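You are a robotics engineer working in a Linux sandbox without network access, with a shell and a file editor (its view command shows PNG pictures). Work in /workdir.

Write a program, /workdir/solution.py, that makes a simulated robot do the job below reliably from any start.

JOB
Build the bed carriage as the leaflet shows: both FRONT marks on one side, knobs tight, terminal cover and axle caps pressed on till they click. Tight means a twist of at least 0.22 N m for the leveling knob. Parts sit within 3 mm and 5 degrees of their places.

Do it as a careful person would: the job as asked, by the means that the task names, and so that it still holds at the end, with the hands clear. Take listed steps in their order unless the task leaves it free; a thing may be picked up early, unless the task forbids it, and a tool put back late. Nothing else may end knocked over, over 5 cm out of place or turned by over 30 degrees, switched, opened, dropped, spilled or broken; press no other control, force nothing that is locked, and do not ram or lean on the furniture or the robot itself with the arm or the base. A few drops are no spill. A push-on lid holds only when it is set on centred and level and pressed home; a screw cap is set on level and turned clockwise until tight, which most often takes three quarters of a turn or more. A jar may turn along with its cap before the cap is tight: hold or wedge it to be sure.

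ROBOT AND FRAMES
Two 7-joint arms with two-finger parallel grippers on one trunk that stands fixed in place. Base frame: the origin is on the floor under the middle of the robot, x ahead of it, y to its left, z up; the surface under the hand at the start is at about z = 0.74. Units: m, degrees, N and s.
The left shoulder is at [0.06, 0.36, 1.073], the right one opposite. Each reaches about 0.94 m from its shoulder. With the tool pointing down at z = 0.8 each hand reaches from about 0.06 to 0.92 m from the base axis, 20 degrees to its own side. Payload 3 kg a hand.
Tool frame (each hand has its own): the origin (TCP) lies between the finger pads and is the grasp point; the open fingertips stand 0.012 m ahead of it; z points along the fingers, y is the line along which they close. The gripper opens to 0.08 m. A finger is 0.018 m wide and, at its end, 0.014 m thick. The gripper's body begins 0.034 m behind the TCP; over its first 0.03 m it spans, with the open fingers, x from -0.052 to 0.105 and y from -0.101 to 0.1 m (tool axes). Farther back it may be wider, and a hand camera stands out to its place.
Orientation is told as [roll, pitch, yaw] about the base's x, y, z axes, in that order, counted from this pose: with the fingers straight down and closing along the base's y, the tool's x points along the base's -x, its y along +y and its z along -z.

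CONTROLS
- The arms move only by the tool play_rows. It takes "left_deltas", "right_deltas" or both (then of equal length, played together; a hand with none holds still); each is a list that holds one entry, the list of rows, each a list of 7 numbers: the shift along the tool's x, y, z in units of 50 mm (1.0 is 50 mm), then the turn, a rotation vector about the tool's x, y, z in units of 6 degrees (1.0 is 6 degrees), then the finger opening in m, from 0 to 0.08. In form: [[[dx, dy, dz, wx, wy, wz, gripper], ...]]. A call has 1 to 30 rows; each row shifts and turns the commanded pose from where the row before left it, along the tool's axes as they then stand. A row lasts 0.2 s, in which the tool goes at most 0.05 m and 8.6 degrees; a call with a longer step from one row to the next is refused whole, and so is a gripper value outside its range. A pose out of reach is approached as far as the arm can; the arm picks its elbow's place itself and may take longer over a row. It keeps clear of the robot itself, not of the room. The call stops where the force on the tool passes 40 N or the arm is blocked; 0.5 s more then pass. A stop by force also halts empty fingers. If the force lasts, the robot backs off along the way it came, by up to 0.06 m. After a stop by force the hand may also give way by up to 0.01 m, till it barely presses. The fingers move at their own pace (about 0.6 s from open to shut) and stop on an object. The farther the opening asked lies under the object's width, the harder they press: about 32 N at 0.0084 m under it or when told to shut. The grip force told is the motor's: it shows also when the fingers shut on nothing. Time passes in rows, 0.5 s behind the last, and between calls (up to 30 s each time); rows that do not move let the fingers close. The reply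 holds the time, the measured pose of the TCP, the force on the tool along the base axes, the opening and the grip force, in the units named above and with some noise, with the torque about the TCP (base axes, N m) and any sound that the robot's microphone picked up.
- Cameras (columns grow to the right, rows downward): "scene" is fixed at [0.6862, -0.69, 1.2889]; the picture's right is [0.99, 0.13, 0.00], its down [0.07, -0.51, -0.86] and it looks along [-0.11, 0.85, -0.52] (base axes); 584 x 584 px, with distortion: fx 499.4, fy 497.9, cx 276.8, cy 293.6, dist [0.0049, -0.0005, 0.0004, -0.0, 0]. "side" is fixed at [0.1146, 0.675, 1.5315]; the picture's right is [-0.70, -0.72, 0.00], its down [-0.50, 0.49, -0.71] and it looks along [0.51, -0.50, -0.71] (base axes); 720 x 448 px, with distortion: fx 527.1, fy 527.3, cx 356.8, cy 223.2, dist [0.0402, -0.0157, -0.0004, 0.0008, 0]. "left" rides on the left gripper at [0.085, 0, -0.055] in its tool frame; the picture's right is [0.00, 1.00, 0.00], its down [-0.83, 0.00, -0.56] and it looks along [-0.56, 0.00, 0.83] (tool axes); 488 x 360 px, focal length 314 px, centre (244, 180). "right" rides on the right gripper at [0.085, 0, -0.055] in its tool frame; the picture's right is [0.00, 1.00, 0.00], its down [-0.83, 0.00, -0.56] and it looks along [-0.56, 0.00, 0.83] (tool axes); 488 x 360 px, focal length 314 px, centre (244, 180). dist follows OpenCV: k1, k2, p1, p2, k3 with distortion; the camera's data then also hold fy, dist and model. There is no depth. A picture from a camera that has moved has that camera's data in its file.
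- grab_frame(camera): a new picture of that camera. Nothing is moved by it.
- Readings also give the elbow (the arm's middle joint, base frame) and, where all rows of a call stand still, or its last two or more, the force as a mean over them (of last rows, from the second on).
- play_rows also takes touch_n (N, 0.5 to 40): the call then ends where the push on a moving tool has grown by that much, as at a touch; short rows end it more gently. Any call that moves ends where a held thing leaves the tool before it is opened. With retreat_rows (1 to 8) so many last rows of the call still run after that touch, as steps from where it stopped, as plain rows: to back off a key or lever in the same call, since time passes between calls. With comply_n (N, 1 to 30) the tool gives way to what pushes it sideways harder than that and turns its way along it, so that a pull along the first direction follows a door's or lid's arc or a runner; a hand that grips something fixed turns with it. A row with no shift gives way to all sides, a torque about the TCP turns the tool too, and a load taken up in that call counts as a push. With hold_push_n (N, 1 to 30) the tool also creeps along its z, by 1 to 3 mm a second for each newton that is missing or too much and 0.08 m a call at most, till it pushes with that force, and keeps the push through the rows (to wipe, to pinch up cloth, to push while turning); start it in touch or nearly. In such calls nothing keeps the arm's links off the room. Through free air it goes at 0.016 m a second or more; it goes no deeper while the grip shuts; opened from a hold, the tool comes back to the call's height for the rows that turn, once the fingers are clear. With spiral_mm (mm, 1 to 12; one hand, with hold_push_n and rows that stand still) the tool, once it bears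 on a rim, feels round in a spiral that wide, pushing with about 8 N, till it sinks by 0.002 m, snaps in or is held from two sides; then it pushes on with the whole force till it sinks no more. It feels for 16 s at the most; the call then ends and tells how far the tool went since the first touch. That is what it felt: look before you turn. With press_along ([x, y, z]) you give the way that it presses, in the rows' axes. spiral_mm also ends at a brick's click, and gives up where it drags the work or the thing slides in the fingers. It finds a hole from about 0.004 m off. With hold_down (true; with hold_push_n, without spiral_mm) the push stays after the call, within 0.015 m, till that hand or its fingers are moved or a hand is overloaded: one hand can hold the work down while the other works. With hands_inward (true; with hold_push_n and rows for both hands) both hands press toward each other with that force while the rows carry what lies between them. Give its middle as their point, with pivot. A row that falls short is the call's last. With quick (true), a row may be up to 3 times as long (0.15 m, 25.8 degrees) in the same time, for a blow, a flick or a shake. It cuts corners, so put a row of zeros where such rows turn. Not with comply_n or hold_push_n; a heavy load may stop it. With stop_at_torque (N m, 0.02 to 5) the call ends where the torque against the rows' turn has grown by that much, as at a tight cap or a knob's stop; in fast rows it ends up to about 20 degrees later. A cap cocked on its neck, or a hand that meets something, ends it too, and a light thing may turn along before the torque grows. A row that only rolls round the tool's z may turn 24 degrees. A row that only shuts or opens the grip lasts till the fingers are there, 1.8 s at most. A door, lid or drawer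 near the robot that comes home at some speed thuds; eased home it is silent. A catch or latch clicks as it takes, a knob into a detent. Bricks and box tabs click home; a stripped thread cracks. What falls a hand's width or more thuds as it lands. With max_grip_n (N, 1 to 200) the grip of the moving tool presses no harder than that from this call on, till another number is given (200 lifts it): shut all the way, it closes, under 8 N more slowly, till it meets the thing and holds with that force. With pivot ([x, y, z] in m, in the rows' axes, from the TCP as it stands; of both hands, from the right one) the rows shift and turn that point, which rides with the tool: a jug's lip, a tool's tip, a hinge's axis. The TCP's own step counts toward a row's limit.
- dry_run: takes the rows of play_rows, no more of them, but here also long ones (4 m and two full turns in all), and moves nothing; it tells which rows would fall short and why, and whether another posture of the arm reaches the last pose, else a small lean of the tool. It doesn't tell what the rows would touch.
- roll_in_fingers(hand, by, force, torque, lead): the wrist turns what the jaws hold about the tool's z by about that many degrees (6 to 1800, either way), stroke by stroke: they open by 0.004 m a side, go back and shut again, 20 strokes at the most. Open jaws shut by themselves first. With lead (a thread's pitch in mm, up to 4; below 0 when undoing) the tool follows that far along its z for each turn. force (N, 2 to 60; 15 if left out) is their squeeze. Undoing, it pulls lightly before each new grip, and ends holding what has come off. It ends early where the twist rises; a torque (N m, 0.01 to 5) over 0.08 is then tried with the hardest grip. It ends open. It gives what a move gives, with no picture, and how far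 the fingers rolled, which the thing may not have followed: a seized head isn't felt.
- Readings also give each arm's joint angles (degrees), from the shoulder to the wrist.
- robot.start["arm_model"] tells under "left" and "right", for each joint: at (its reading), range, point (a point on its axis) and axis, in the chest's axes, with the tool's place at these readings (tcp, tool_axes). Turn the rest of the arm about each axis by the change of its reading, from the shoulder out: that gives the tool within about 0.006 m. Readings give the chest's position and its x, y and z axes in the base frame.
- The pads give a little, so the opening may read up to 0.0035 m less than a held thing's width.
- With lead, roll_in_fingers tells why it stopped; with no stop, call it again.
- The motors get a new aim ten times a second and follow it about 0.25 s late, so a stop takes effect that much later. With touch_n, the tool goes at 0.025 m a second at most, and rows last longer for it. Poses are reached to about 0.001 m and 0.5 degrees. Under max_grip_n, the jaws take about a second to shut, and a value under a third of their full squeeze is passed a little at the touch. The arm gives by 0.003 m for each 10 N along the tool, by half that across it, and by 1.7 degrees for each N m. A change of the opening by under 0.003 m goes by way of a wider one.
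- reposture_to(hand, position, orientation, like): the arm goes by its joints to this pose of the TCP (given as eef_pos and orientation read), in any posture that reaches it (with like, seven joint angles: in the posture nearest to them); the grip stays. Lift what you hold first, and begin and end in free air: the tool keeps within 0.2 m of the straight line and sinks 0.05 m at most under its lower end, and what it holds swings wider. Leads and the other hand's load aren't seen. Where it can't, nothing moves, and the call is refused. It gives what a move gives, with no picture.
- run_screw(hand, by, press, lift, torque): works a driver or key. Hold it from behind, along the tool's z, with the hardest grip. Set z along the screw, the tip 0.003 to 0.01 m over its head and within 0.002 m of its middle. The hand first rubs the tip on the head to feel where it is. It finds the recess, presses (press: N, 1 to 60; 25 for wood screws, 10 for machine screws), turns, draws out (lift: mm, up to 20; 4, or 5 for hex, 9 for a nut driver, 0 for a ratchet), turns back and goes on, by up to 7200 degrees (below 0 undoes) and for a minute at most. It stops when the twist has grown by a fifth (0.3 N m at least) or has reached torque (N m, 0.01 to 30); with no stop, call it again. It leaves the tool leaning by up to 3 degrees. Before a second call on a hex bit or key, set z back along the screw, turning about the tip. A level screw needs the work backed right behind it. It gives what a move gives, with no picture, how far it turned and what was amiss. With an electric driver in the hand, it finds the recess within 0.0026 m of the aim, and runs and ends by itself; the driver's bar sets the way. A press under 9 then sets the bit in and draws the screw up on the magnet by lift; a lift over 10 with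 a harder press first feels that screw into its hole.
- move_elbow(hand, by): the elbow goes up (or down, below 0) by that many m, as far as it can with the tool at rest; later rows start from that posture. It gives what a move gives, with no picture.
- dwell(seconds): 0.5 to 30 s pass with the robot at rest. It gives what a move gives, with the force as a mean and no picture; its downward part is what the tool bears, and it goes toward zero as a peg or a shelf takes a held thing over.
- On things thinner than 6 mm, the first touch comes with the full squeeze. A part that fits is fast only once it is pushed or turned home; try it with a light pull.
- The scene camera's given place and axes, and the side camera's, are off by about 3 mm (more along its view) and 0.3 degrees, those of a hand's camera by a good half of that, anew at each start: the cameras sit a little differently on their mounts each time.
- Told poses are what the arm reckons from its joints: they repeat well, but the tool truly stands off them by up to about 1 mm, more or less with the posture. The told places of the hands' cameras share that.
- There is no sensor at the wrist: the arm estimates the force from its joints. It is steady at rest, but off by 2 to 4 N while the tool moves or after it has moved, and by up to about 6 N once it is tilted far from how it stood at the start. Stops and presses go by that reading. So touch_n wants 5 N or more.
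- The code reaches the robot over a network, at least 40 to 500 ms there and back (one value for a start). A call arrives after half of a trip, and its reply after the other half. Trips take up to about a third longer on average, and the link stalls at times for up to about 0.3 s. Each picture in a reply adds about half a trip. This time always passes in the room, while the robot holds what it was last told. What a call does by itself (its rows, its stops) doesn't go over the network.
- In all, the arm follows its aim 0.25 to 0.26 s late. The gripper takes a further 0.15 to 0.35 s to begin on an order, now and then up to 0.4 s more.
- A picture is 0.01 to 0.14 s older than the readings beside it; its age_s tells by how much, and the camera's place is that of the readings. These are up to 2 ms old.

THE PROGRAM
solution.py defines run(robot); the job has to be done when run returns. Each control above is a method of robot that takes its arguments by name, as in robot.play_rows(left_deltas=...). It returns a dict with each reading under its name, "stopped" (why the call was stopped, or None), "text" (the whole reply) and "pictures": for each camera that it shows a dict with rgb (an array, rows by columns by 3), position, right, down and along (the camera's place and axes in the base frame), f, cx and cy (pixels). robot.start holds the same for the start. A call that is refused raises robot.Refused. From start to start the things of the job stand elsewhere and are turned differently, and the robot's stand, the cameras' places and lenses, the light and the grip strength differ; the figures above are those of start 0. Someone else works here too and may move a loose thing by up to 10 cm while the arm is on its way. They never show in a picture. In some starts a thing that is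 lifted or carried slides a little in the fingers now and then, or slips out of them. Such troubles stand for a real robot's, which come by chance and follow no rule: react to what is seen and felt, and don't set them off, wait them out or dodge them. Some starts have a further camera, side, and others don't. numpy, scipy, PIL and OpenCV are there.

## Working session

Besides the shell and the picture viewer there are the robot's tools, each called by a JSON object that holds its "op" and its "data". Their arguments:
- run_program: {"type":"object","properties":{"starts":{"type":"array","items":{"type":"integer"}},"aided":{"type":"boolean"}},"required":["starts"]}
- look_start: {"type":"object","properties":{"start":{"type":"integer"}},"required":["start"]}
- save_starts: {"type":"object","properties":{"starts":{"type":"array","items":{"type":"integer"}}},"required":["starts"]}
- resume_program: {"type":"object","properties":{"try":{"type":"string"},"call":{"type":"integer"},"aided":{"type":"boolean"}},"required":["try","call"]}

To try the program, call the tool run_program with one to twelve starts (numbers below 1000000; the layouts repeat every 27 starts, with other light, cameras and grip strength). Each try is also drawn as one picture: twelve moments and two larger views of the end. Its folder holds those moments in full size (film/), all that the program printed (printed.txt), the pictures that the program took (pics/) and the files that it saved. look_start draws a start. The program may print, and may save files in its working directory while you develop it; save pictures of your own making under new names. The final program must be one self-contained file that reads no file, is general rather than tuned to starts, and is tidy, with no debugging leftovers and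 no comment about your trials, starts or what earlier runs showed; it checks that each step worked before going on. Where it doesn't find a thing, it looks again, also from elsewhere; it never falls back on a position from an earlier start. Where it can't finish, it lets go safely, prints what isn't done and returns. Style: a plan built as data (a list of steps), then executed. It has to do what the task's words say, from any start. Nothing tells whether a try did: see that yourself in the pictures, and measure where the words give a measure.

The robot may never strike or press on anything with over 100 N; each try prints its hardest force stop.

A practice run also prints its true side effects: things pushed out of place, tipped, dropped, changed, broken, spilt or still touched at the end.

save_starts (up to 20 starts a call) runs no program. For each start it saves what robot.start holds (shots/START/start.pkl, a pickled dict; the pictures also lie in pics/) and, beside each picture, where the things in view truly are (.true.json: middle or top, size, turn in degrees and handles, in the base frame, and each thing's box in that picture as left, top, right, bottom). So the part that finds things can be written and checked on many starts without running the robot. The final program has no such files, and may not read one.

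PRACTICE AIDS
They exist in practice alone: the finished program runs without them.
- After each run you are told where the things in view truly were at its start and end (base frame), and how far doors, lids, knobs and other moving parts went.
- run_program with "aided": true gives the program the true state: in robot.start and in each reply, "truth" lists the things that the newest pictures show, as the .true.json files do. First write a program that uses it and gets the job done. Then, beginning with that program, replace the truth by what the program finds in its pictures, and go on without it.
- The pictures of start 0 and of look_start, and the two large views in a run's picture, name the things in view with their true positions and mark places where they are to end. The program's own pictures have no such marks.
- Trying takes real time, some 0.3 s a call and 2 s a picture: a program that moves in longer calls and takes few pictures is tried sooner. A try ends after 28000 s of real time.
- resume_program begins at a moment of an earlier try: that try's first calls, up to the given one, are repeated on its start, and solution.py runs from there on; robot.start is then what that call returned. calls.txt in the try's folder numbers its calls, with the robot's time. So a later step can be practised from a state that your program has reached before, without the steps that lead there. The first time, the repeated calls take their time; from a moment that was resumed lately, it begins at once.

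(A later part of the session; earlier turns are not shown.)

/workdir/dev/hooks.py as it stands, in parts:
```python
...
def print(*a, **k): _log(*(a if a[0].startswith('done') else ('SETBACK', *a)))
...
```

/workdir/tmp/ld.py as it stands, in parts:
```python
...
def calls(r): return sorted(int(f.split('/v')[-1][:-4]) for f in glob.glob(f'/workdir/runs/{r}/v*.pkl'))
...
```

```bash
cd /workdir && F='^\[[0-9]+ c[0-9]+\]      [lr] '; sed -n '/c116\]/,/c290\]/p' runs/019_start61/log.txt | grep -vE "$F|flutes|bed local" | cut -c1-220; echo; sed -n '/c84\]/,/c125\]/p' runs/019_start59/log.txt | cut -c1-220 | head -30; echo; sed -n '/c87\]/,/c215\]/p' runs/019_start64/log.txt | grep -vE "$F" | cut -c1-120; cd tmp; python3 -c "
from ld import *
print([n for n in calls('019_start61') if 235<n<292]); print([n for n in calls('019_start59') if 80<n<125])"
```

```text
[142 c84]   picked carriage plate left  lean -1>-0 yaw -65>-180 cost 6.9 held [24.  -0.  10.8] [649.3 340.6 761. ] err [ 0.8 -1.9  3.5] tilt 0 yaw 26.0 foot 0.758 o 0.0533 False
[147 c87]   bed local [659.4  57.9 753. ] 0.08 0.46 load err [-0.9 -0.9  3. ] tilt 3 yaw -90.0 foot 0.791
[147 c87]   plate in hand [ 0.5 -0.7 -2.9] 0.82
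[150 c88]      l 13 {'touch_n': 5} [635.3  58.1 789.2] [-0.5, -0.2, -179.9] F [-0.5, 0.8, 0.1] o 0.0533 ['row 12: TOUCH']
[157 c89]      l 3 {'hold_push_n': 10} [633.6  59.1 785.1] [-0.2, 0.4, 179.9] F [0.4, -0.2, 1.8] o 0.0533 ['went: [-0.0018, 0.001, -0.0007]', 'row 3: SANK; SYNC']
[157 c89]   on at [-1.7  1.2  1.5] click False
[159 c92]   bed local [659.4  58.4 753. ] 0.06 0.55 
[159 c92]   seated False 0.71 err [ 0.4 -1.6  0.5] tilt 0 yaw -90.0 foot 0.771
[159 c92] SETBACK mount the carriage plate at (0, 0): the carriage plate is not seen in its place
[177 c103]    OFF AIM 2 right [-0.1  0.4 -0.1] 0.3 [ 563.5   28.5 1044.1] [ 0. 10.  0.] 0.607
[180 c108] stock plate (659,62) | knob (518,-196) (522,-134) (581,-85) (678,-243) | wheel (512,216) (512,-39) (683,-337) | cap (624,-154) (674,-142) (713,-197)
[189 c112]      r 11 {'touch_n': 8} [657.6  61.9 775.8] [-0.2, -0.4, 0.2] F [0.4, 0.4, -0.2] o 0.0659 
[190 c113]   picked carriage plate right  lean 0>-0 yaw -0>0 cost 0.6 held [0.7 0.  3.2] [657.5  60.9 771.4] err [-1.5  0.9  0.9] tilt 0 yaw -90.0 foot 0.771 o 0.0538 False
[193 c116]   bed local [659.4  58.4 753. ] 0.06 0.23 load err [-2.   0.9  0.9] tilt 0 yaw -90.0 foot 0.798
[193 c116]   plate in hand [1.4 0.2 2.8] 0.91
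[195 c117]      r 13 {'touch_n': 5} [660.6  59.6 793.7] [-0.1, -0.3, 0.2] F [-2.0, -0.2, 0.7] o 0.0538 ['row 8: TOUCH']
[199 c118]      r 3 {'hold_push_n': 10} [659.2  61.1 776.6] [0.1, -0.5, 0.2] F [-1.9, -0.5, -1.7] o 0.0538 ['went: [-0.0018, 0.0018, -0.017]', 'row 3: SANK; SYNC']
[199 c118]   on at [-0.9  2.7  0.4] click False
[202 c121]   bed local [659.4  61.2 753. ] 0.08 0.5 
[202 c121]   seated True 0.64 err [-0.6  0.2  0.5] tilt 0 yaw -90.0 foot 0.771
[202 c121] done: mount the carriage plate at (0, 0)
[212 c126]      l 9 {'touch_n': 8} [579.2 -88.  755.3] [-0.4, 0.1, -44.9] F [1.4, -0.6, 1.6] o 0.0449 
[214 c127]   picked leveling knob left  lean -0>-0 yaw -45>-15 cost 1.0 held [-0.   0.   6.2] [580.6 -86.8 740. ] err [-1.4 -0.8  0. ] tilt 0 yaw -80.0 foot 0.74 o 0.0357 False
[218 c130]   bed local [659.4  58.8 753. ] 0.04 0.44 load err [-0.5 -0.6  0.2] tilt 1 yaw -50.0 foot 0.798
[220 c131]      l 9 {'touch_n': 5} [721.1 126.7 801.6] [-0.2, -0.1, -15.3] F [1.7, -1.4, 1.4] o 0.0349 ['row 9: TOUCH']
[227 c132]      l 3 {'hold_push_n': 10} [721.9 126.9 795.2] [-0.2, 0.4, -15.6] F [1.1, -0.7, 1.8] o 0.0347 ['went: [0.001, 0.0002, -0.0006]', 'row 3: SANK; SYNC']
[227 c132]   on at [ 0.4  0.1 -1.2] click False
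[230 c135]   bed local [659.4  58.8 753. ] 0.04 0.3 
[230 c135]   seated True [93.6  9.6] err [-0.6 -1.2  0. ] tilt 0 yaw -50.0 foot 0.781
[230 c135] done: mount the leveling knob at (62, 68)

[157 c87]   SET DOWN axle cap [557.3  25.5 745.9] tilt 0
[157 c87] done: bring in the axle caps
[158 c89]    TRUTH new axle cap [0.557, 0.025, 0.747] tilt 0
[167 c96]   UNWOUND right [2.5, 13.7, -16.7, 112.0, 4.6, 54.9, -16.5] -> [-11.8, 13.2, -1.7, 112.1, 0.2, 54.6, -13.6] 2.
[172 c102] stock plate  | knob (571,-62) (579,-135) (594,-194) (701,-187) | wheel (743,-113) (760,-269) (707,-298) | cap
[190 c115] stock plate  | knob (570,-63) (579,-135) (594,-194) (701,-187) | wheel (743,-112) (759,-268) (706,-298) | cap
[206 c128] stock plate  | knob (570,-63) (579,-135) (594,-194) (701,-187) | wheel (743,-112) (759,-268) (706,-298) | cap
[206 c128] SETBACK mount the carriage plate at (0, 0): no carriage plate was found that can be taken
[223 c142] stock plate  | knob (570,-63) (579,-135) (594,-194) (701,-187) | wheel (743,-112) (759,-268) (706,-298) | cap
[238 c155] stock plate  | knob (570,-63) (579,-135) (594,-194) (701,-187) | wheel (743,-112) (759,-268) (706,-298) | cap
[255 c168] stock plate  | knob (571,-62) (579,-135) (594,-194) (701,-187) | wheel (743,-112) (758,-268) (706,-298) | cap
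[270 c181] stock plate  | knob (571,-62) (579,-135) (594,-194) (701,-187) | wheel (743,-112) (758,-268) (706,-298) (799,
[270 c181] SETBACK mount the carriage plate at (0, 0): no carriage plate was found that can be taken
[286 c195] stock plate  | knob (571,-62) (579,-135) (594,-194) (701,-187) | wheel (743,-112) (758,-268) (706,-298) | cap
[302 c208] stock plate  | knob (570,-62) (579,-135) (594,-194) (701,-187) | wheel (743,-112) (758,-268) (706,-298) | cap
[316 c221] stock plate (659,492) | knob (571,-63) (579,-135) (594,-194) (701,-187) | wheel (743,-112) (759,-268) (706,-2
[328 c227]   picked carriage plate left  lean -0>-0 yaw -14>-180 cost 3.9 held [ 0.8  0.  10.3] [659.2 490.3 740. ] err 
[335 c230]   bed local [709.5  59.1 753. ] -0.08 0.43 load err [ 1.5 -0.5 -0.2] tilt 0 yaw -90.0 foot 0.799
[335 c230]   plate in hand [-2.6  0.2  3.1] 0.88
[344 c232]   on at [-0.5  2.1 -0.6] click False
[346 c235]   bed local [709.5  59.8 753. ] -0.1 0.49 
[346 c235]   seated True 0.62 err [-1.5 -1.2  0.5] tilt 0 yaw -90.0 foot 0.771
[346 c235] done: mount the carriage plate at (0, 0)
[357 c240]   picked leveling knob left  lean -0>-0 yaw -45>-15 cost 1.1 held [ 0.6 -0.   5.8] [ 578.8 -135.7  740. ] err
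[361 c243]   bed local [709.5  59.9 753. ] -0.07 0.43 load err [-0.9  0.2 -0.3] tilt 0 yaw -73.0 foot 0.799
[364 c244]   on at [-0.   0.3 -0.7] click False
[367 c247]   bed local [709.5  59.9 753. ] -0.07 0.33 
[367 c247]   seated True [93.7 10.4] err [-0.5 -0.2  0. ] tilt 0 yaw -73.0 foot 0.781
[367 c247] done: mount the leveling knob at (62, 68)
[442 c275]   flutes 0.026 at 5.3 fit [-0.3 -2.   0.8] true 6.1 -120.0 [0.776, 0.79] Tz 0 grip None
[444 c277]   flutes 0.016 at 6.1 fit [-1.6 -2.2  2. ] true 5.1 -121.0 [0.776, 0.79] Tz 0 grip None
[446 c279] done: tighten the leveling knob at (62, 68)
[455 c284]   picked leveling knob left  lean -10>-10 yaw -30>-30 cost 1.9 held [1.1 0.  7.1] [569.1 -62.6 740. ] err [-0
[459 c287]   bed local [709.5  60.3 753. ] -0.08 0.46 load err [-0.8  0.7 -0.1] tilt 0 yaw -82.0 foot 0.799
[464 c289]   on at [-0.7  0.4 -0.5] click False
[466 c292]   bed local [709.5  60.3 753. ] -0.08 0.36 
[466 c292]   seated True [87.   6.5] err [-0.6  0.2  0. ] tilt 0 yaw -81.0 foot 0.781
[466 c292] done: mount the leveling knob at (62, -68)
[666 c360]   flutes 0.017 at -5.2 fit [0.4 0.9 1.6] true -3.9 -112.0 [0.776, 0.79] Tz 0 grip None
[668 c362]   flutes 0.008 at -0.3 fit [ 0.6 -0.1  0.9] true 2.1 -124.0 [0.776, 0.79] Tz 0 grip None
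[673 c366]   flutes 0.012 at 1.5 fit [0.6 1.  1.9] true 2.1 -124.0 [0.776, 0.79] Tz 0 grip None
[674 c368]   flutes 0.012 at -0.5 fit [ 0.5 -0.2  1. ] true 2.1 -124.0 [0.776, 0.79] Tz 0 grip None
[678 c370] done: tighten the leveling knob at (62, -68)
[687 c375]   picked leveling knob left  lean -0>-0 yaw -45>-30 cost 0.8 held [0.6 0.  5.8] [ 593.9 -194.   740. ] err [-
[691 c378]   bed local [709.4  59.8 753. ] -0.24 0.62 load err [-0.1 -0.2 -0.3] tilt 0 yaw -85.0 foot 0.799
[700 c380]   on at [ 0.1 -0.5 -0.3] click False
[702 c383]   bed local [709.4  59.6 753. ] -0.01 0.66 
[702 c383]   seated True [95.  8.] err [-0.6 -0.4  0. ] tilt 0 yaw -85.0 foot 0.781
[702 c383] done: mount the leveling knob at (-62, -68)
[780 c412]   flutes 0.005 at 7.8 fit [-2.5 -3.7  3.2] true 8.0 -118.0 [0.776, 0.79] Tz 0 grip None
[781 c414]   flutes 0.005 at 1.0 fit [-3.6 -1.   2.7] true 2.0 -124.0 [0.776, 0.79] Tz 0 grip None
[786 c418]   flutes 0.011 at -0.9 fit [-2.5 -2.9  3. ] true 2.0 -124.0 [0.776, 0.79] Tz 0 grip None
[788 c420]   flutes 0.005 at -0.3 fit [-4.1 -1.3  2.9] true 1.0 -125.0 [0.776, 0.79] Tz 0 grip None
[790 c422] done: tighten the leveling knob at (-62, -68)
[794 c424]    OFF AIM 2 left [0.2 0.2 0.3] 0.1 [ 645.1  500.1 1000.1] [ 0. -0.  0.] 0.531
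[803 c429]   picked leveling knob right  lean -0>-0 yaw 15>30 cost 1.0 held [-0.3 -0.   5.9] [ 700.5 -186.6  740. ] err 
[808 c432]   bed local [709.2  60.  753. ] -0.6 0.65 load err [-0.3  0.3  0.1] tilt 1 yaw -85.0 foot 0.8
[811 c433]   on at [ 0.1 -0.3 -0.3] click False
[813 c436]   bed local [709.3  60.2 753. ] -0.53 0.64 
[813 c436]   seated True [95.6  8.5] err [-0.   0.7  0. ] tilt 0 yaw -85.0 foot 0.781
[813 c436] done: mount the leveling knob at (-62, 68)
[897 c465]   flutes 0.012 at 5.5 fit [1.6 2.4 2.1] true 6.5 -120.0 [0.776, 0.79] Tz 0 grip None
[898 c467]   flutes 0.014 at 1.8 fit [2.2 1.5 1.7] true 0.5 -126.0 [0.776, 0.79] Tz 0 grip None
[903 c471]   flutes 0.013 at 0.9 fit [1.  2.5 1.8] true 0.5 -126.0 [0.776, 0.79] Tz 0 grip None
[905 c473]   flutes 0.015 at -1.0 fit [2.1 1.5 1.3] true -1.5 -128.0 [0.776, 0.79] Tz 0 grip None
[907 c475] done: tighten the leveling knob at (-62, 68)
[914 c477]    OFF AIM 2 right [-0.4  0.2 -0.2] 0.3 [ 742.5 -112.3  834.9] [  0. -10.  15.] 0.606
[921 c481]   picked guide wheel right  lean -10>-10 yaw 15>29 cost 2.5 held [ 1.8  0.  10.9] [ 742.4 -111.1  740. ] err 
[925 c484]   bed local [709.3  60.2 753. ] -0.53 0.37 load err [-0.3  0.1 -0.3] tilt 0 yaw -31.0 foot 0.812
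[935 c486]   on at [ 1.6  1.7 -0.3] click False
[937 c489]   bed local [709.4  61.  753. ] -0.07 0.44 
[937 c489]   seated True [86.5 10.3] err [-1.6 -0.1  0. ] tilt 0 yaw -31.0 foot 0.781
[937 c489] done: mount the guide wheel at (27, 20)
[945 c494]   picked guide wheel right  lean -0>-0 yaw 15>30 cost 0.9 held [ 0.1  0.  11.6] [ 758.7 -267.3  740. ] err [ 
[950 c497]   bed local [710.   60.9 753. ] -0.18 0.7 load err [ 0.7  0.  -0.1] tilt 0 yaw -40.0 foot 0.813
[960 c499]   on at [ 0.9 -0.7 -0.6] click False
[963 c502]   bed local [709.5  60.2 753. ] -0.23 0.62 
[963 c502]   seated True [90.   8.8] err [-0.6  0.2  0. ] tilt 0 yaw -42.0 foot 0.781
[963 c502] done: mount the guide wheel at (0, -20)
[971 c507]   picked guide wheel right  lean -0>-0 yaw 15>30 cost 0.7 held [-0.4  0.   9.1] [ 706.4 -297.8  740. ] err [ 
[976 c510]   bed local [709.4  59.8 753. ] -0.21 0.64 load err [ 0.   0.3 -0.5] tilt 0 yaw -138.0 foot 0.813
[980 c511]   on at [ 0.9  0.2 -0.3] click False
[982 c514]   bed local [709.6  60.  753. ] -0.2 0.58 
[982 c514]   seated True [90.2  7.1] err [-0.3  0.1  0. ] tilt 0 yaw -138.0 foot 0.781
[982 c514] done: mount the guide wheel at (-27, 20)
[997 c520]   picked axle cap left  lean -0>-0 yaw -30>-15 cost 2.2 held [0.1 0.  8.5] [557.1  25.  739.9] err [ 0.1  0.1
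[1001 c523]   bed local [709.6  59.6 753. ] -0.1 0.7 load err [-0.1 -0.   0.4] tilt 0 yaw 95.0 foot 0.812
[1008 c525]   on at [1.4 0.8 0. ] click True
[1010 c528]   bed local [709.6  59.6 753. ] -0.1 0.6 
[1010 c528]   seated True [89.4 24.4] err [-1.3 -1.5  0.2] tilt 0 yaw 95.0 foot 0.792
[1010 c528] done: mount the axle cap at (27, 20)
[1018 c533]   picked axle cap left  lean -0>-0 yaw -30>-30 cost 1.7 held [-0.2  0.   8. ] [ 670.4 -123.4  740. ] err [ 0
[1022 c536]   bed local [709.9  59.9 753. ] -0.09 0.58 load err [ 0.2 -0.5 -0.1] tilt 0 yaw -120.0 foot 0.812
[1028 c538]   on at [1.  0.4 0.3] click True
[1031 c541]   bed local [710.   59.6 753. ] -0.08 0.55 
[1031 c541]   seated True [78.9  7.9] err [-1.  -0.4  0.2] tilt 0 yaw -120.0 foot 0.792
[1031 c541] done: mount the axle cap at (0, -20)
[1042 c547]   picked axle cap right  lean -10>-10 yaw 15>30 cost 3.8 held [ 1.7 -0.  10.5] [ 851.7 -215.8  740. ] err [-
[1048 c550]   bed local [709.7  59.8 753. ] -0.36 0.57 load err [-0.3 -0.3  0.1] tilt 0 yaw -104.0 foot 0.813
[1053 c552]   on at [0.8 0.4 0.3] click True
[1055 c555]   bed local [709.8  60.3 753. ] -0.21 0.52 
[1055 c555]   seated True [78.1  3.2] err [-1.1 -0.6  0.2] tilt 0 yaw -104.0 foot 0.792
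[1055 c555] done: mount the axle cap at (-27, 20)
[1059 c557] wall 1650
[236, 242, 248, 250, 252, 256, 258, 260, 263, 265, 267, 269, 271, 273, 278, 280, 282, 285, 287, 289, 291]
[81, 87, 92, 96, 98, 100, 104, 106, 108, 110, 116, 121, 124]
```

```bash
cd /workdir; ls; wc -l src/*.py; cat build.sh; cat src/a_base.py
```

```text
__pycache__
build.sh
dev
main.py
pics
runs
shots
solution.py
src
src_v1
src_v2
src_v3
start0
tmp
  191 src/a_base.py
  388 src/b_vision.py
  175 src/c_world.py
  396 src/d_hand.py
  356 src/e_job.py
 1506 total
#!/bin/bash
# build.sh [dev [extra.py]]
cd /workdir; cat src/a_base.py src/b_vision.py src/c_world.py src/d_hand.py src/e_job.py > main.py
cp main.py solution.py
if [ "$1" = dev ]; then cat dev/hooks.py $2 >> solution.py; fi
python3 -m py_compile solution.py && wc -l main.py
"""Builds the bed carriage in the order of its leaflet.

The hand cameras find the bed and the loose parts. For each step of PLAN a grasp is chosen that is in
reach and clear of everything at both ends; the part is picked, measured in the fingers, felt onto its
pin and checked in a new picture. Units: m, degrees and N, except where a number is scaled by MM.
"""
from copy import copy
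from dataclasses import dataclass
from functools import cache, partial
from itertools import product
from operator import itemgetter

import cv2
import numpy as np
from scipy.optimize import least_squares
from scipy.spatial.transform import Rotation

MM = 0.001
TABLE = 0.74
BED_TOP = TABLE + 13 * MM
UP = np.array([0.0, 0.0, 1.0])
OUTLOOKS = ((0.17, 10), (0.05, 25), (0.26, 0))      # for sweeps: the camera's distance before the bed, the tool's lean


class Setback(Exception):
    """A step did not go as meant."""


# ---------------------------------------------------------------- geometry

def turn(axes, degrees):
    return Rotation.from_euler(axes, degrees, degrees=True).as_matrix()


def wrap(degrees, middle=0.0):
    return (degrees - middle + 180) % 360 - 180 + middle


class Pose:
    """A place with axes; called with points, it maps them from its own frame to the outer one."""

    def __init__(self, at=(0, 0, 0), axes=np.eye(3)):
        self.at, self.axes = np.array(at, float), axes

    def __call__(self, points):
        return np.asarray(points) @ self.axes.T + self.at

    def __mul__(self, inner):
        return Pose(self(inner.at), self.axes @ inner.axes)

    def local(self, points):
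        return (np.asarray(points) - self.at) @ self.axes

    def inverse(self):
        return Pose(self.local(np.zeros(3)), self.axes.T)

    def shifted(self, by):
        return Pose(self.at + by, self.axes)

    def at_height(self, z):
        return Pose([*self.at[:2], z], self.axes)

    def turned(self, degrees, axis='z'):
        return Pose(self.at, self.axes @ turn(axis, degrees))


def apart(a, b):
    """The level distance between two points."""
    return float(np.hypot(*(np.asarray(a)[:2] - np.asarray(b)[:2])))


def heading(direction):
    return np.degrees(np.arctan2(direction[1], direction[0]))


def angle(a, b):
    """The angle between two directions."""
    return np.degrees(np.arctan2(np.linalg.norm(np.cross(a, b)), a @ b))


def angle_between(a, b):
    """The turn from one pose to another."""
    return np.degrees(np.arccos(np.clip((np.sum(a.axes * b.axes) - 1) / 2, -1, 1)))


def rings(*radii_and_heights, centre=(0, 0), count=32):
    """Points on level circles, which are given in mm."""
    angles = np.linspace(0, 2 * np.pi, count, endpoint=False)
    return MM * np.vstack([np.c_[centre[0] + r * np.cos(angles), centre[1] + r * np.sin(angles), np.full(count, z)]
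                           for r, z in radii_and_heights])


def patch(x0, x1, y0, y1, z, step=5):
    """Points all over a level rectangle, which is given in mm."""
    xs, ys = (np.linspace(a, b, int(np.ceil(abs(b - a) / step)) + 1) for a, b in ((x0, x1), (y0, y1)))
    return MM * np.array([(x, y, z) for x in xs for y in ys])


def rectangle(x, y):
    return [(x, y), (-x, y), (-x, -y), (x, -y)]


def mirrored(points):
    return np.vstack([points * [x, y, 1] for x in (1, -1) for y in (1, -1)])


# ---------------------------------------------------------------- the parts and their places

STUDS = [(62, 68), (62, -68), (-62, -68), (-62, 68)]
AXLES = [(27, 20), (0, -20), (-27, 20)]

# The top surfaces of the fixtures. The bed's frame lies in its face, with FRONT toward -x.
BED_FACE = patch(-82, 82, -82, 82, 0, 7)
NEST = np.vstack([patch(-98, 98, -98, 98, -3, 7), BED_FACE, patch(62, 76, -12, 12, 9),
                  mirrored(patch(44, 90.5, 82.5, 90.5, 3)), mirrored(patch(82.5, 90.5, 44, 90.5, 3))]
                 + [rings((2.5, 34), centre=stud) for stud in STUDS])
STAND = np.vstack([patch(-80, 80, -60, 60, 4, 7), mirrored(patch(54, 70, 0, 55, 18))])
STAND_RAILS = 18 * MM
LEAFLET = patch(0, 297, -210, 210, 0, 10) @ turn('y', -56).T    # from the middle of its foot
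PLATE_CORNERS = [(74, 80), (50, 80), (50, 27), (-50, 27), (-50, 80), (-74, 80),
                 (-74, -80), (-50, -80), (-50, -27), (50, -27), (50, -80), (74, -80)]
PLATE_BARS = [patch(50, 74, -80, 80, 4), patch(-74, -50, -80, 80, 4), patch(-54, 54, -27, 27, 4)]


@dataclass(frozen=True, eq=False)
class Kind:
    """A kind of part. Its frame lies in the middle of its underside; its numbers are in mm."""
    name: str
    solid: np.ndarray       # points on its surface
    colour: tuple           # the arguments of View.tint that single it out; None where it has no colour
    size: tuple             # its width along x and y where it is gripped, and the height of its middle
    symmetry: int           # the turn that leaves it the same; 0 if it is round
    tips: tuple             # heights of the fingertips over its underside to choose from
    shifts: tuple           # how far off its middle it may be gripped
    squeeze: float
    entry: float            # how far it goes on from where it first meets its pin
    mark: float = None      # the radius at which its underside looks unlike its top; None if both are alike
    clicks: bool = False

    @property
    def middle(self):
        return self.size[2] * MM * UP

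    @property
    def thickness(self):
        return np.ptp(self.solid, axis=0).min()

    @property
    def hull(self):
        """All that it may rest on: a knob stands on a hub that does not have its colour."""
        return np.vstack([self.solid, [0, 0, 0]])


COVER = Kind('terminal cover', np.vstack([patch(-10.3, 10.3, -15.3, 15.3, z) for z in (0, 13.8)]), (32, 70),
             (21, 31, 7), 180, tips=(3, 7), shifts=(4, 8, 12), squeeze=25, entry=9, mark=5, clicks=True)
SPACER = Kind('silicone spacer', rings((7.85, 0.3), (7.85, 17.7), (3, 18)), (10, 37),
              (16, 16, 9), 0, tips=(5.5, 10), shifts=(3, 6), squeeze=18, entry=34)
PLATE = Kind('carriage plate', np.vstack(PLATE_BARS + [rings((2.5, 29), (5, 10), centre=axle) for axle in AXLES]), None,
             (148, 54, 2), 360, tips=(-7, -3, 0.7), shifts=(12, 24), squeeze=200, entry=16)
KNOB = Kind('leveling knob', rings((17.4, 4.6), (17.4, 13.8), (10, 14), (3, 14)), (200, 240, 0.2),
            (36, 36, 9.2), 0, tips=(3, 7), shifts=(3, 6), squeeze=30, entry=6, mark=4.5)
WHEEL = Kind('guide wheel', rings((9.7, 0), (12, 2.5), (12, 7.5), (9.7, 10), (3, 10)), None,
             (24, 24, 5), 0, tips=(2.5, 5), shifts=(3, 6), squeeze=25, entry=19)
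CAP = Kind('axle cap', rings((6.8, 0), (6.8, 9.8), (3.6, 13.5)), (-25, 16),
           (14, 14, 6), 0, tips=(2.5, 5), shifts=(3, 6), squeeze=25, entry=8.5, mark=1, clicks=True)
SMALL_KINDS = (COVER, SPACER, KNOB, WHEEL, CAP)
GENTLE = 6              # the squeeze with which small parts are carried
THREAD = 5.5 * MM       # how far a knob runs down its stud until it is tight,
RUN_DOWN = 2200         # and about how far it turns for that


@dataclass(frozen=True)
class Step:
    action: str         # the method of Builder that carries it out
    kind: Kind = None
    seat: tuple = None  # mm in the bed's frame

    def __str__(self):
        what = f'{self.kind.name} at {self.seat[:2]}' if self.seat else f'{self.kind.name}s' if self.kind else 'table'
        return f"{self.action.replace('_', ' ')} the {what}"


PLAN = ([Step('survey'), Step('mount', COVER, (69, 0, 0))]
        + [Step('mount', SPACER, (*stud, 0)) for stud in STUDS]
        + [Step('bring_in', kind) for kind in (KNOB, WHEEL, CAP)]
        + [Step('mount', PLATE, (0, 0, 18))]
        + [Step(action, KNOB, (*stud, 28)) for stud in STUDS for action in ('mount', 'tighten')]
        + [Step('mount', WHEEL, (*axle, 28)) for axle in AXLES]
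        + [Step('mount', CAP, (*axle, 38.5)) for axle in AXLES])
MOUNTINGS = [step for step in PLAN if step.action == 'mount']
```

```bash
cd /workdir; cat src/b_vision.py
```

```text
# ---------------------------------------------------------------- pictures

CAMERA = Pose([0.085, 0, -0.055], turn('y', -34.22) @ turn('z', 90))    # in the tool's frame

# Edges of the open pads in the tool's frame, each as start, end and the way to its dark side.
PAD_EDGES = MM * np.array([edge for s in (1, -1) for edge in (
    [[9, s * 49.3, 8], [9, s * 49.3, -3], [0, -s, 0]], [[7, s * 50.05, -4], [-7, s * 50.05, -4], [0, -s, 0]],
    [[9, s * 42, 9.15], [9, s * 46.5, 9.15], [0, 0, -1]], [[-9, s * 42, -5.4], [-9, s * 46.5, -5.4], [1, 0, 0]])])


class View:
    """A picture with its camera's pose, and where known with the opening of the fingers and the pose of the bed."""

    def __init__(self, picture, mount=(0, 0, 0), gain=(1, 1, 1), opening=None, bed=None):
        self.rgb = picture['rgb'] * np.float32(gain)
        self.light = self.rgb.mean(axis=2)
        self.hsv = cv2.cvtColor(cv2.GaussianBlur(self.rgb, (0, 0), 0.6), cv2.COLOR_RGB2HSV)
        axes = np.array([picture['right'], picture['down'], picture['along']]).T
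        self.eye = Pose(picture['position'], axes) * Pose(mount)
        self.focus, self.centre = picture['f'], np.array([picture['cx'], picture['cy']]) - 0.5
        self.opening, self.bed = opening, bed
        self.fields = {}

    def project(self, points):
        local = self.eye.local(points)
        return self.centre + self.focus * local[..., :2] / np.maximum(local[..., 2:], MM)

    def rays(self, pixels):
        return (np.asarray(pixels) - self.centre) / self.focus @ self.eye.axes[:, :2].T + self.eye.axes[:, 2]

    def onto(self, pixels, z):
        rays = self.rays(pixels)
        return self.eye.at + rays * (z - self.eye.at[2]) / np.minimum(rays[..., 2:], -MM)

    def sees(self, pixels):
        seen = ((pixels > 2) & (pixels < np.array(self.light.shape[::-1]) - 3)).all(axis=-1)
        if self.opening is not None:
            seen &= (pixels[..., 1] < 256) | (abs(pixels[..., 0] - self.centre[0]) < 1500 * self.opening - 12)
        return seen

    def within(self, points):
        """Which pixels lie within the outline of these points."""
        inside = np.zeros(self.light.shape, np.uint8)
        pixels = self.project(points[self.eye.local(points)[:, 2] > 0.02])
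        return cv2.fillConvexPoly(inside, cv2.convexHull(np.int32(pixels)), 1) if len(pixels) else inside

    def tint(self, first, last, pale=0.35):
        """How clearly each pixel has a hue between these two and is more than pale, from 0 to 1."""
        hue, saturation, value = cv2.split(self.hsv)
        return (((hue - first) % 360 < last - first) * np.clip(saturation / pale - 1, 0, 1)
                * np.minimum(saturation * value / 24, 1))

    def coolness(self):
        red, green, blue = cv2.split(cv2.GaussianBlur(self.rgb, (0, 0), 1))
        return (2 * blue - red - green) / (2 * blue + red + green + 1)

    def darkness(self):
        """Which pixels are as dark as the plate."""
        return self.hsv[..., 2] < 0.3 * np.median(self.hsv[..., 2])

    def greyness(self):
        """From -1 where a pixel is as warm in colour as the table to 1 where it is white or grey; 0 on the plate."""
        coolness = self.coolness()
        return np.clip((coolness - np.median(coolness)) / 0.03 - 1, -1, 1) * ~self.darkness()

    def whiteness(self):
        """How clearly each pixel is light, and either over the bed or cooler in colour than the table near it."""
        width = int(0.08 * self.focus / (self.eye.at[2] - TABLE)) | 1
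        plain = np.float32((self.hsv[..., 1] < 0.4) & (self.light > 0.48 * np.percentile(self.light, 85)))
        coolness = self.coolness()
        total, weight = (cv2.blur(image, (width, width)) for image in (plain * coolness, plain))
        over_bed = self.within(self.bed(patch(-95, 95, -95, 95, -3, 10))) if self.bed else 0
        return plain * np.clip((coolness - (total - 0.005) / (weight + 0.05)) / 0.04, over_bed, 1)

    def redness(self):
        """How clearly each pixel is red, and over the bed more strongly so than the bed is round it."""
        tint = self.tint(*CAP.colour)
        if self.bed is None:
            return tint
        scale = MM * self.focus / np.linalg.norm(self.eye.at - self.bed.at)
        red, green, _ = cv2.split(cv2.GaussianBlur(self.rgb, (0, 0), 0.7 * scale))
        strength = np.maximum(red - 2 * green, 0) * tint
        total, weight = (cv2.blur(image, (int(40 * scale) | 1,) * 2) for image in (strength, tint))
        elsewhere = 1 - self.within(self.bed(BED_FACE))
        for bar in PLATE_BARS:
            elsewhere |= self.within(self.bed(bar + 18 * MM * UP))
        return tint * np.clip(3 * strength / (1.25 * total / (weight + 0.05) + 4) - 2.5, elsewhere, 1)

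    def bareness(self):
        """Which pixels look like most of the picture, that is, like the table."""
        shades = np.log(cv2.blur(self.rgb, (5, 5)) + 1)
        shades -= np.median(shades, axis=(0, 1))
        return (np.ptp(shades, axis=2) < 0.12) & (abs(shades[..., 1]) < 0.45)

    def field(self, kind):
        """An image that is high on parts of this kind and falls off at their outline."""
        if kind not in self.fields:
            self.fields[kind] = (-np.log(self.hsv[..., 2] + 25) if kind is PLATE else self.whiteness() if kind is WHEEL
                                 else self.redness() if kind is CAP else self.tint(*kind.colour))
        return self.fields[kind]

    def filling(self, kind, pose):
        """How fully a small part's colour fills its outline at this pose, and how fully a border round it."""
        pixels = self.project(pose(kind.solid))
        corner, size = pixels.min(axis=0) - 6, np.int32(np.minimum(np.ptp(pixels, axis=0), 300)) + 13
        inside = np.zeros(size[::-1], np.float32)
        cv2.fillConvexPoly(inside, cv2.convexHull(np.int32(np.round(16 * (pixels - corner)))), 1, shift=4)
        window = corner + np.mgrid[:size[0], :size[1]].T
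        seen, colour = self.sees(window), sample(self.field(kind), window) > 0.5
        return tuple((area * seen * colour).sum() / max((area * seen).sum(), 1)
                     for area in (inside, cv2.dilate(inside, None, iterations=5) - inside))

    def covers(self, points, pixel):
        """Whether the pixel lies within the hull of these points."""
        hull = cv2.convexHull(self.project(points).astype(np.float32))
        return cv2.pointPolygonTest(hull, tuple(map(float, pixel)), False) > 0


def sample(image, pixels):
    return cv2.remap(image, pixels.astype(np.float32), None, cv2.INTER_LINEAR, borderMode=cv2.BORDER_REPLICATE)


def edge_points(view, pose, edges, spacing):
    """Points along straight edges (start, end, outward), with their outward normals in the picture."""
    rows = np.array([(a + t * (b - a), b - a, out) for a, b, out in edges
                     for t in np.linspace(0, 1, int(np.linalg.norm(b - a) / spacing) + 2)])
    points, along, outward = rows.transpose(1, 0, 2)
    pixels = view.project(pose(points))
    normals = (view.project(pose(points + MM * along)) - pixels)[:, ::-1] * [1, -1]
    normals /= np.linalg.norm(normals, axis=1, keepdims=True) + 1e-12
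    side = ((view.project(pose(points + MM * outward)) - pixels) * normals).sum(axis=1, keepdims=True)
    return points, normals * np.sign(side)


def polygon_edges(corners):
    corners = MM * np.c_[corners, np.zeros(len(corners))]
    return [np.array([a + 0.06 * (b - a), b + 0.06 * (a - b), np.cross(b - a, UP)])
            for a, b in zip(corners, np.roll(corners, -1, axis=0))]


def bed_outline(view, pose):
    return edge_points(view, pose, polygon_edges(rectangle(81, 81)), 3 * MM)


def plate_outline(view, pose):
    """Of each side of the plate, the lower edge shows where the side faces the camera, else the upper."""
    eye, edges = pose.local(view.eye.at), polygon_edges(PLATE_CORNERS)
    for edge in edges:
        edge[:2, 2] = 0 if (eye - edge[0]) @ edge[2] > 0 else 4 * MM
    return edge_points(view, pose, edges, 3 * MM)


def hull_outline(solid, view, pose):
    pixels = view.project(pose(solid))
    start = cv2.convexHull(pixels.astype(np.float32), returnPoints=False)[:, 0]
    end = np.roll(start, -1)
    lengths = np.linalg.norm(pixels[end] - pixels[start], axis=1)
    marks = (np.arange(48) + 0.5) / 48 * lengths.sum()
    side = np.searchsorted(lengths.cumsum(), marks)
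    rest = ((lengths.cumsum()[side] - marks) / lengths[side])[:, None]
    normals = (pixels[end] - pixels[start])[side, ::-1] * [1, -1] / lengths[side, None]
    return solid[start[side]] * rest + solid[end[side]] * (1 - rest), normals


def fit(sights, outline, guess, spread, reaches=(8, 4, 2), least=0.2):
    """Moves a pose until its outline lies on the edges in some (view, field) pairs.

    spread tells how far the guess may be off: mm along and degrees about its own axes, 0 for not at all.
    Returns the pose and the share of the visible outline that lies on an edge.
    """
    spread = np.array(spread, float)
    free = spread > 0

    def posed(x):
        change = np.zeros(6)
        change[free] = x * spread[free]
        return guess * Pose(change[:3] * MM, Rotation.from_rotvec(change[3:], degrees=True).as_matrix())

    def misses(x):
        pose = posed(x)
        return np.concatenate([((view.project(pose(points)) - edge) * normals).sum(axis=1)
                               for view, points, edge, normals in matches] + [x])

    x = np.zeros(free.sum())
    for reach in reaches:
        matches, visible, offsets = [], 0, np.arange(-reach, reach + 0.1, 0.25)
        for view, field in sights:
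            points, normals = outline(view, posed(x))
            pixels = view.project(posed(x)(points))
            probes = pixels[:, None] + offsets[:, None] * normals[:, None]
            drop = sum(np.sign(k) * sample(field, probes - k * normals[:, None]) for k in (1.5, 0.75, -0.75, -1.5)) / 2
            best = drop.argmax(axis=1)
            good = view.sees(pixels) & (drop.max(axis=1) > least) & (best > 0) & (best < len(offsets) - 1)
            visible += view.sees(pixels).sum()
            matches.append((view, points[good], probes[good, best[good]], normals[good]))
        x = least_squares(misses, x, loss='cauchy', f_scale=max(0.7, reach / 4), xtol=1e-3, ftol=1e-4).x
    return posed(x), (abs(misses(x)[:-len(x)]) < 1.3).sum() / max(visible, 24)


def calibrate(picture):
    """A hand camera's offset on its mount and its white balance, from the open fingers in its picture."""
    view = View(picture)
    view.eye = CAMERA
    pads, _ = fit([(view, np.log(view.light + 20))], lambda v, pose: edge_points(v, pose, PAD_EDGES, 0.5 * MM),
                  Pose(), (3, 3, 3, 0, 0, 0), (14, 8, 3, 2), 0.15)
    white = np.median(np.vstack([view.rgb[330:345, 25:45], view.rgb[330:345, -45:-25]]), axis=(0, 1))
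    return -pads.at @ CAMERA.axes, white.mean() / white


def level_grid(centre, half_x, half_y, z, step):
    x, y = np.meshgrid(np.arange(-half_x, half_x, step), np.arange(-half_y, half_y, step), indexing='ij')
    return np.stack([centre[0] + x, centre[1] + y, np.full(x.shape, z)], axis=-1)


def from_above(views, field_of, grid):
    """The mean of a field over the views that show each point of a level grid; 0 where none does."""
    total, count = np.zeros(grid.shape[:2], np.float32), np.zeros(grid.shape[:2], np.float32)
    for view in views:
        pixels = view.project(grid)
        total += view.sees(pixels) * sample(np.float32(field_of(view)), pixels)
        count += view.sees(pixels)
    return total / np.maximum(count, 1)


def match_shape(evidence, grid, corners, yaws):
    """Where a polygon (mm) best covers positive evidence and has negative evidence round it."""
    step = grid[1, 0, 0] - grid[0, 0, 0]
    half = int((np.linalg.norm(corners, axis=1).max() + 16) * MM / step)
    results = []
    for yaw in yaws:
        inside = np.zeros((2 * half + 1,) * 2, np.float32)
        polygon = half + np.array(corners) @ turn('z', yaw)[:2, :2].T * MM / step
        cv2.fillPoly(inside, [np.int32(np.round(16 * polygon[:, ::-1]))], 1, shift=4)
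        border = cv2.dilate(inside, None, iterations=int(12 * MM / step)) - inside
        scores = cv2.filter2D(evidence, -1, inside / inside.sum() - border / border.sum(),
                              borderType=cv2.BORDER_CONSTANT) / 2
        best = np.unravel_index(scores.argmax(), scores.shape)
        results.append((Pose(grid[best], turn('z', yaw)), scores[best]))
    return max(results, key=lambda result: result[1])


def lettered_side(views, pose, yaws, lettering):
    """The pose, turned by the one of these yaws that puts white letters where FRONT is printed."""
    def whiteness(yaw):
        spots = [(view, view.project(pose.turned(yaw)(lettering))) for view in views]
        levels = np.concatenate([sample(view.rgb.min(axis=2), pixels[None])[0][view.sees(pixels)]
                                 for view, pixels in spots])
        return np.percentile(levels, 80) if len(levels) > 20 else 45
    return pose.turned(max(yaws, key=whiteness))


def spot_bed(views):
    """Roughly where the red bed lies in its green nest, or None."""
    grid = level_grid((0.7, 0), 0.4, 0.5, BED_TOP, 4 * MM)
    evidence = from_above(views, lambda view: view.tint(-25, 12) - 2 * view.tint(85, 160), grid)
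    pose, score = match_shape(evidence, grid, rectangle(81, 81), range(-45, 45, 5))
    return pose if score > 0.35 else None


def fit_bed(views, guess, spread, reaches=(8, 4, 2)):
    sights = [(view, np.clip(view.rgb[..., 0] - view.rgb[..., 1], 0, None) / 80) for view in views]
    return fit(sights, bed_outline, guess, spread, reaches)


def fit_plate(views, guess, spread=(15, 15, 12, 6, 6, 6), reaches=(12, 8, 4, 2, 2)):
    sights = [(view, view.field(PLATE)) for view in views]
    pose, share = fit(sights, plate_outline, guess, spread, reaches, 0.3)
    if pose.at[2] > TABLE + 2 * MM:
        return pose, share
    flat = Pose(pose.at, turn('z', heading(pose.axes[:, 0]))).at_height(TABLE)
    return fit(sights, plate_outline, flat, (4, 4, 0, 0, 0, 2), least=0.3)


def find_plate(views, around):
    """The pose of the loose plate, or None."""
    grids = [level_grid(around, 0.3, 0.72, TABLE + height * MM, 3 * MM) for height in (8, 20, 32, 46)]
    rough, score = max((match_shape(from_above(views, lambda view: 2.0 * view.darkness() - 1, grid), grid,
                                    PLATE_CORNERS, range(0, 180, 6)) for grid in grids), key=lambda match: match[1])
    if score < 0.3:
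        return None
    views = sorted(views, key=lambda view: apart(view.eye.at, rough.at))[:3]
    pose, share = max((fit_plate(views, rough.shifted(-PLATE.middle).turned(tilt, axis))
                       for tilt, axis in [(0, 'x'), *product((12, -12), 'xy')]), key=lambda result: result[1])
    return lettered_side(views, pose, (0, 180), patch(-65, -59, -16, 16, 4, 1)) if share > 0.6 else None


def find_stand(views, around):
    """The pose of the grey stand, which the plate may partly hide, or None."""
    grid = level_grid(around - (0.04, 0, 0), 0.15, 0.55, TABLE + 8 * MM, 2 * MM)
    pose, score = match_shape(from_above(views, View.greyness, grid), grid, rectangle(79, 59), range(-90, 90, 3))
    return pose.at_height(TABLE) if score > 0.3 else None


def find_leaflet(views, around):
    """The pose of the leaflet that leans behind the work, or None."""
    grid = level_grid(around + (0.22, 0, 0), 0.13, 0.55, TABLE, 3 * MM)
    strip, score = match_shape(from_above(views, View.greyness, grid), grid, rectangle(15, 210), range(-30, 31, 2))
    edges = MM * np.array([[(0, -205, 0), (0, 205, 0), (0, 0, -1)]]
                          + [[(3, y, 5), (34, y, 50), (0, y, 0)] for y in (210, -210)])
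    pose, share = fit([(view, view.greyness()) for view in views], lambda v, p: edge_points(v, p, edges, 4 * MM),
                      strip * Pose([-15 * MM, 0, 0]), (10, 20, 0, 0, 0, 3), (20, 10, 4, 2), 0.4)
    return pose if score > 0.1 and share > 0.3 else None


def spot_patches(view, kind, masks):
    """The middle pixels of the patches that have about the colour and size of such a part, outside some hulls."""
    shown = np.uint8(view.field(kind) > 0.5)
    for points in masks:
        shown &= 1 - view.within(points)
    width = int(3 * MM * view.focus / (view.eye.at[2] - TABLE)) | 1
    _, _, stats, middles = cv2.connectedComponentsWithStats(cv2.morphologyEx(shown, cv2.MORPH_OPEN, np.ones((width,) * 2)))
    patches = []
    for (left, top, across, down, area), pixel in zip(stats[1:], middles[1:]):
        outline = view.project(view.onto(pixel, TABLE) + kind.solid).astype(np.float32)
        if (0.22 < area / max(cv2.contourArea(cv2.convexHull(outline)), 1) < 6
                and view.sees(np.array([(left, top), (left, top + down), (left + across, top + down)])).all()):
            patches.append(pixel)
    return patches


def fit_small(views, kind, guess, across, up=0, tilt=0):
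    """Like fit, for a small part; the figure that it returns also tells how well the part's colour fills it."""
    lie = Pose(-guess.axes @ kind.middle, guess.axes)
    yaw = 20 if kind.symmetry or abs(guess.axes[2, 2]) < 0.99 else 0
    middle, share = fit([(view, view.field(kind)) for view in views], partial(hull_outline, lie(kind.solid)),
                        Pose(guess(kind.middle)), (across, across, up, tilt, tilt, yaw))
    return middle * lie, (share + np.mean([np.subtract(*view.filling(kind, middle * lie)) for view in views])) / 2


def flutes(view, knob):
    """How the 20 flutes round a knob's top stand, as a complex number that turns once for each flute."""
    knob, _ = fit_small([view], KNOB, knob, 1.5, 3)
    pixels = np.array([view.project(knob(rings((radius, 13.6), count=240))) for radius in np.arange(15.5, 19.6, 0.25)])
    blue = sample(view.rgb[..., 2] - view.rgb[..., 0], pixels)
    rim = blue.mean(axis=0) / max(np.median(blue[0]), 1)
    ripple = (rim - np.mean([np.roll(rim, k) for k in range(-6, 6)], axis=0)) * view.sees(pixels[-1])
    return np.fft.fft(ripple)[20] / len(ripple)


def underside_shows(view, kind, pose):
    """From 1 where the part's underside is seen as it should be at this pose to -1 where its top is; else 0."""
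    facing = 1 - angle(-pose.axes[:, 2], view.eye.at - pose.at) / 80
    if kind.mark is None or facing <= 0:
        return 0.0
    mark, body = (view.project(pose(points))[None] for points in (rings((kind.mark, 0)), kind.solid * (0.85, 0.85, 1)))
    value = view.hsv[..., 2]
    unlike = (sample(view.field(kind), mark) < 0.5) | (sample(value, mark) < 0.65 * np.percentile(sample(value, body), 70))
    return min(1.0, 3 * facing) * (2 * unlike.mean() - 1)


def triangulate(views, patches, near):
    """The point near another on which patches of several views agree best, and the views that show it."""
    points = np.array([view.onto(pixel, TABLE + height * MM) for view, pixels in zip(views, patches)
                       for pixel in pixels for height in range(4, 66)]).reshape(-1, 3)
    if not len(points):
        return near, []
    misses = np.array([np.linalg.norm(view.project(points)[:, None] - np.reshape(pixels, (-1, 2)), axis=2)
                       .min(axis=1, initial=14) for view, pixels in zip(views, patches)])
    best = (misses.sum(axis=0) + np.hypot(*(points - near)[:, :2].T) / (5 * MM)).argmin()
    return points[best], [view for view, miss in zip(views, misses[:, best]) if miss < 14]


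def make_out(views, patches, kind, near):
    """The pose of a small part that lies anyhow near a point, from the patches in several views; or None."""
    middle, views = triangulate(views, patches, near)
    if len(views) < 2:
        return None

    def placed(yaw, tilt, spin):
        axes = turn('ZYZ', [yaw, tilt, spin])
        return Pose(middle - axes @ kind.middle, axes)

    def judge(pose, quality):
        return quality + 0.3 * np.mean([underside_shows(view, kind, pose) for view in views])

    results = []
    for tilt in (0, 35, 90, 145, 180)[:3 if kind.mark is None else 5]:
        guesses = [placed(yaw, tilt, spin) for yaw in range(0, 360 if tilt % 180 or kind.symmetry else 1, 20)
                   for spin in range(0, kind.symmetry or 1, 90)]
        guesses.sort(key=lambda pose: -judge(pose, np.mean([np.subtract(*view.filling(kind, pose)) for view in views])))
        for guess in guesses[:4]:
            rests = tilt % 90 == 0
            pose, quality = fit_small(views, kind, guess, 5, 5, 0 if rests else 15)
            results.append((judge(pose, quality) + rests * (0.1 if kind.colour else 0.2), quality, pose))
    _, quality, pose = max(results, key=lambda result: result[0])
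    over_table = pose(kind.hull)[:, 2].min() - TABLE
    return pose.shifted(-over_table * (abs(over_table) < 3 * MM) * UP) if quality > 0.48 else None
```

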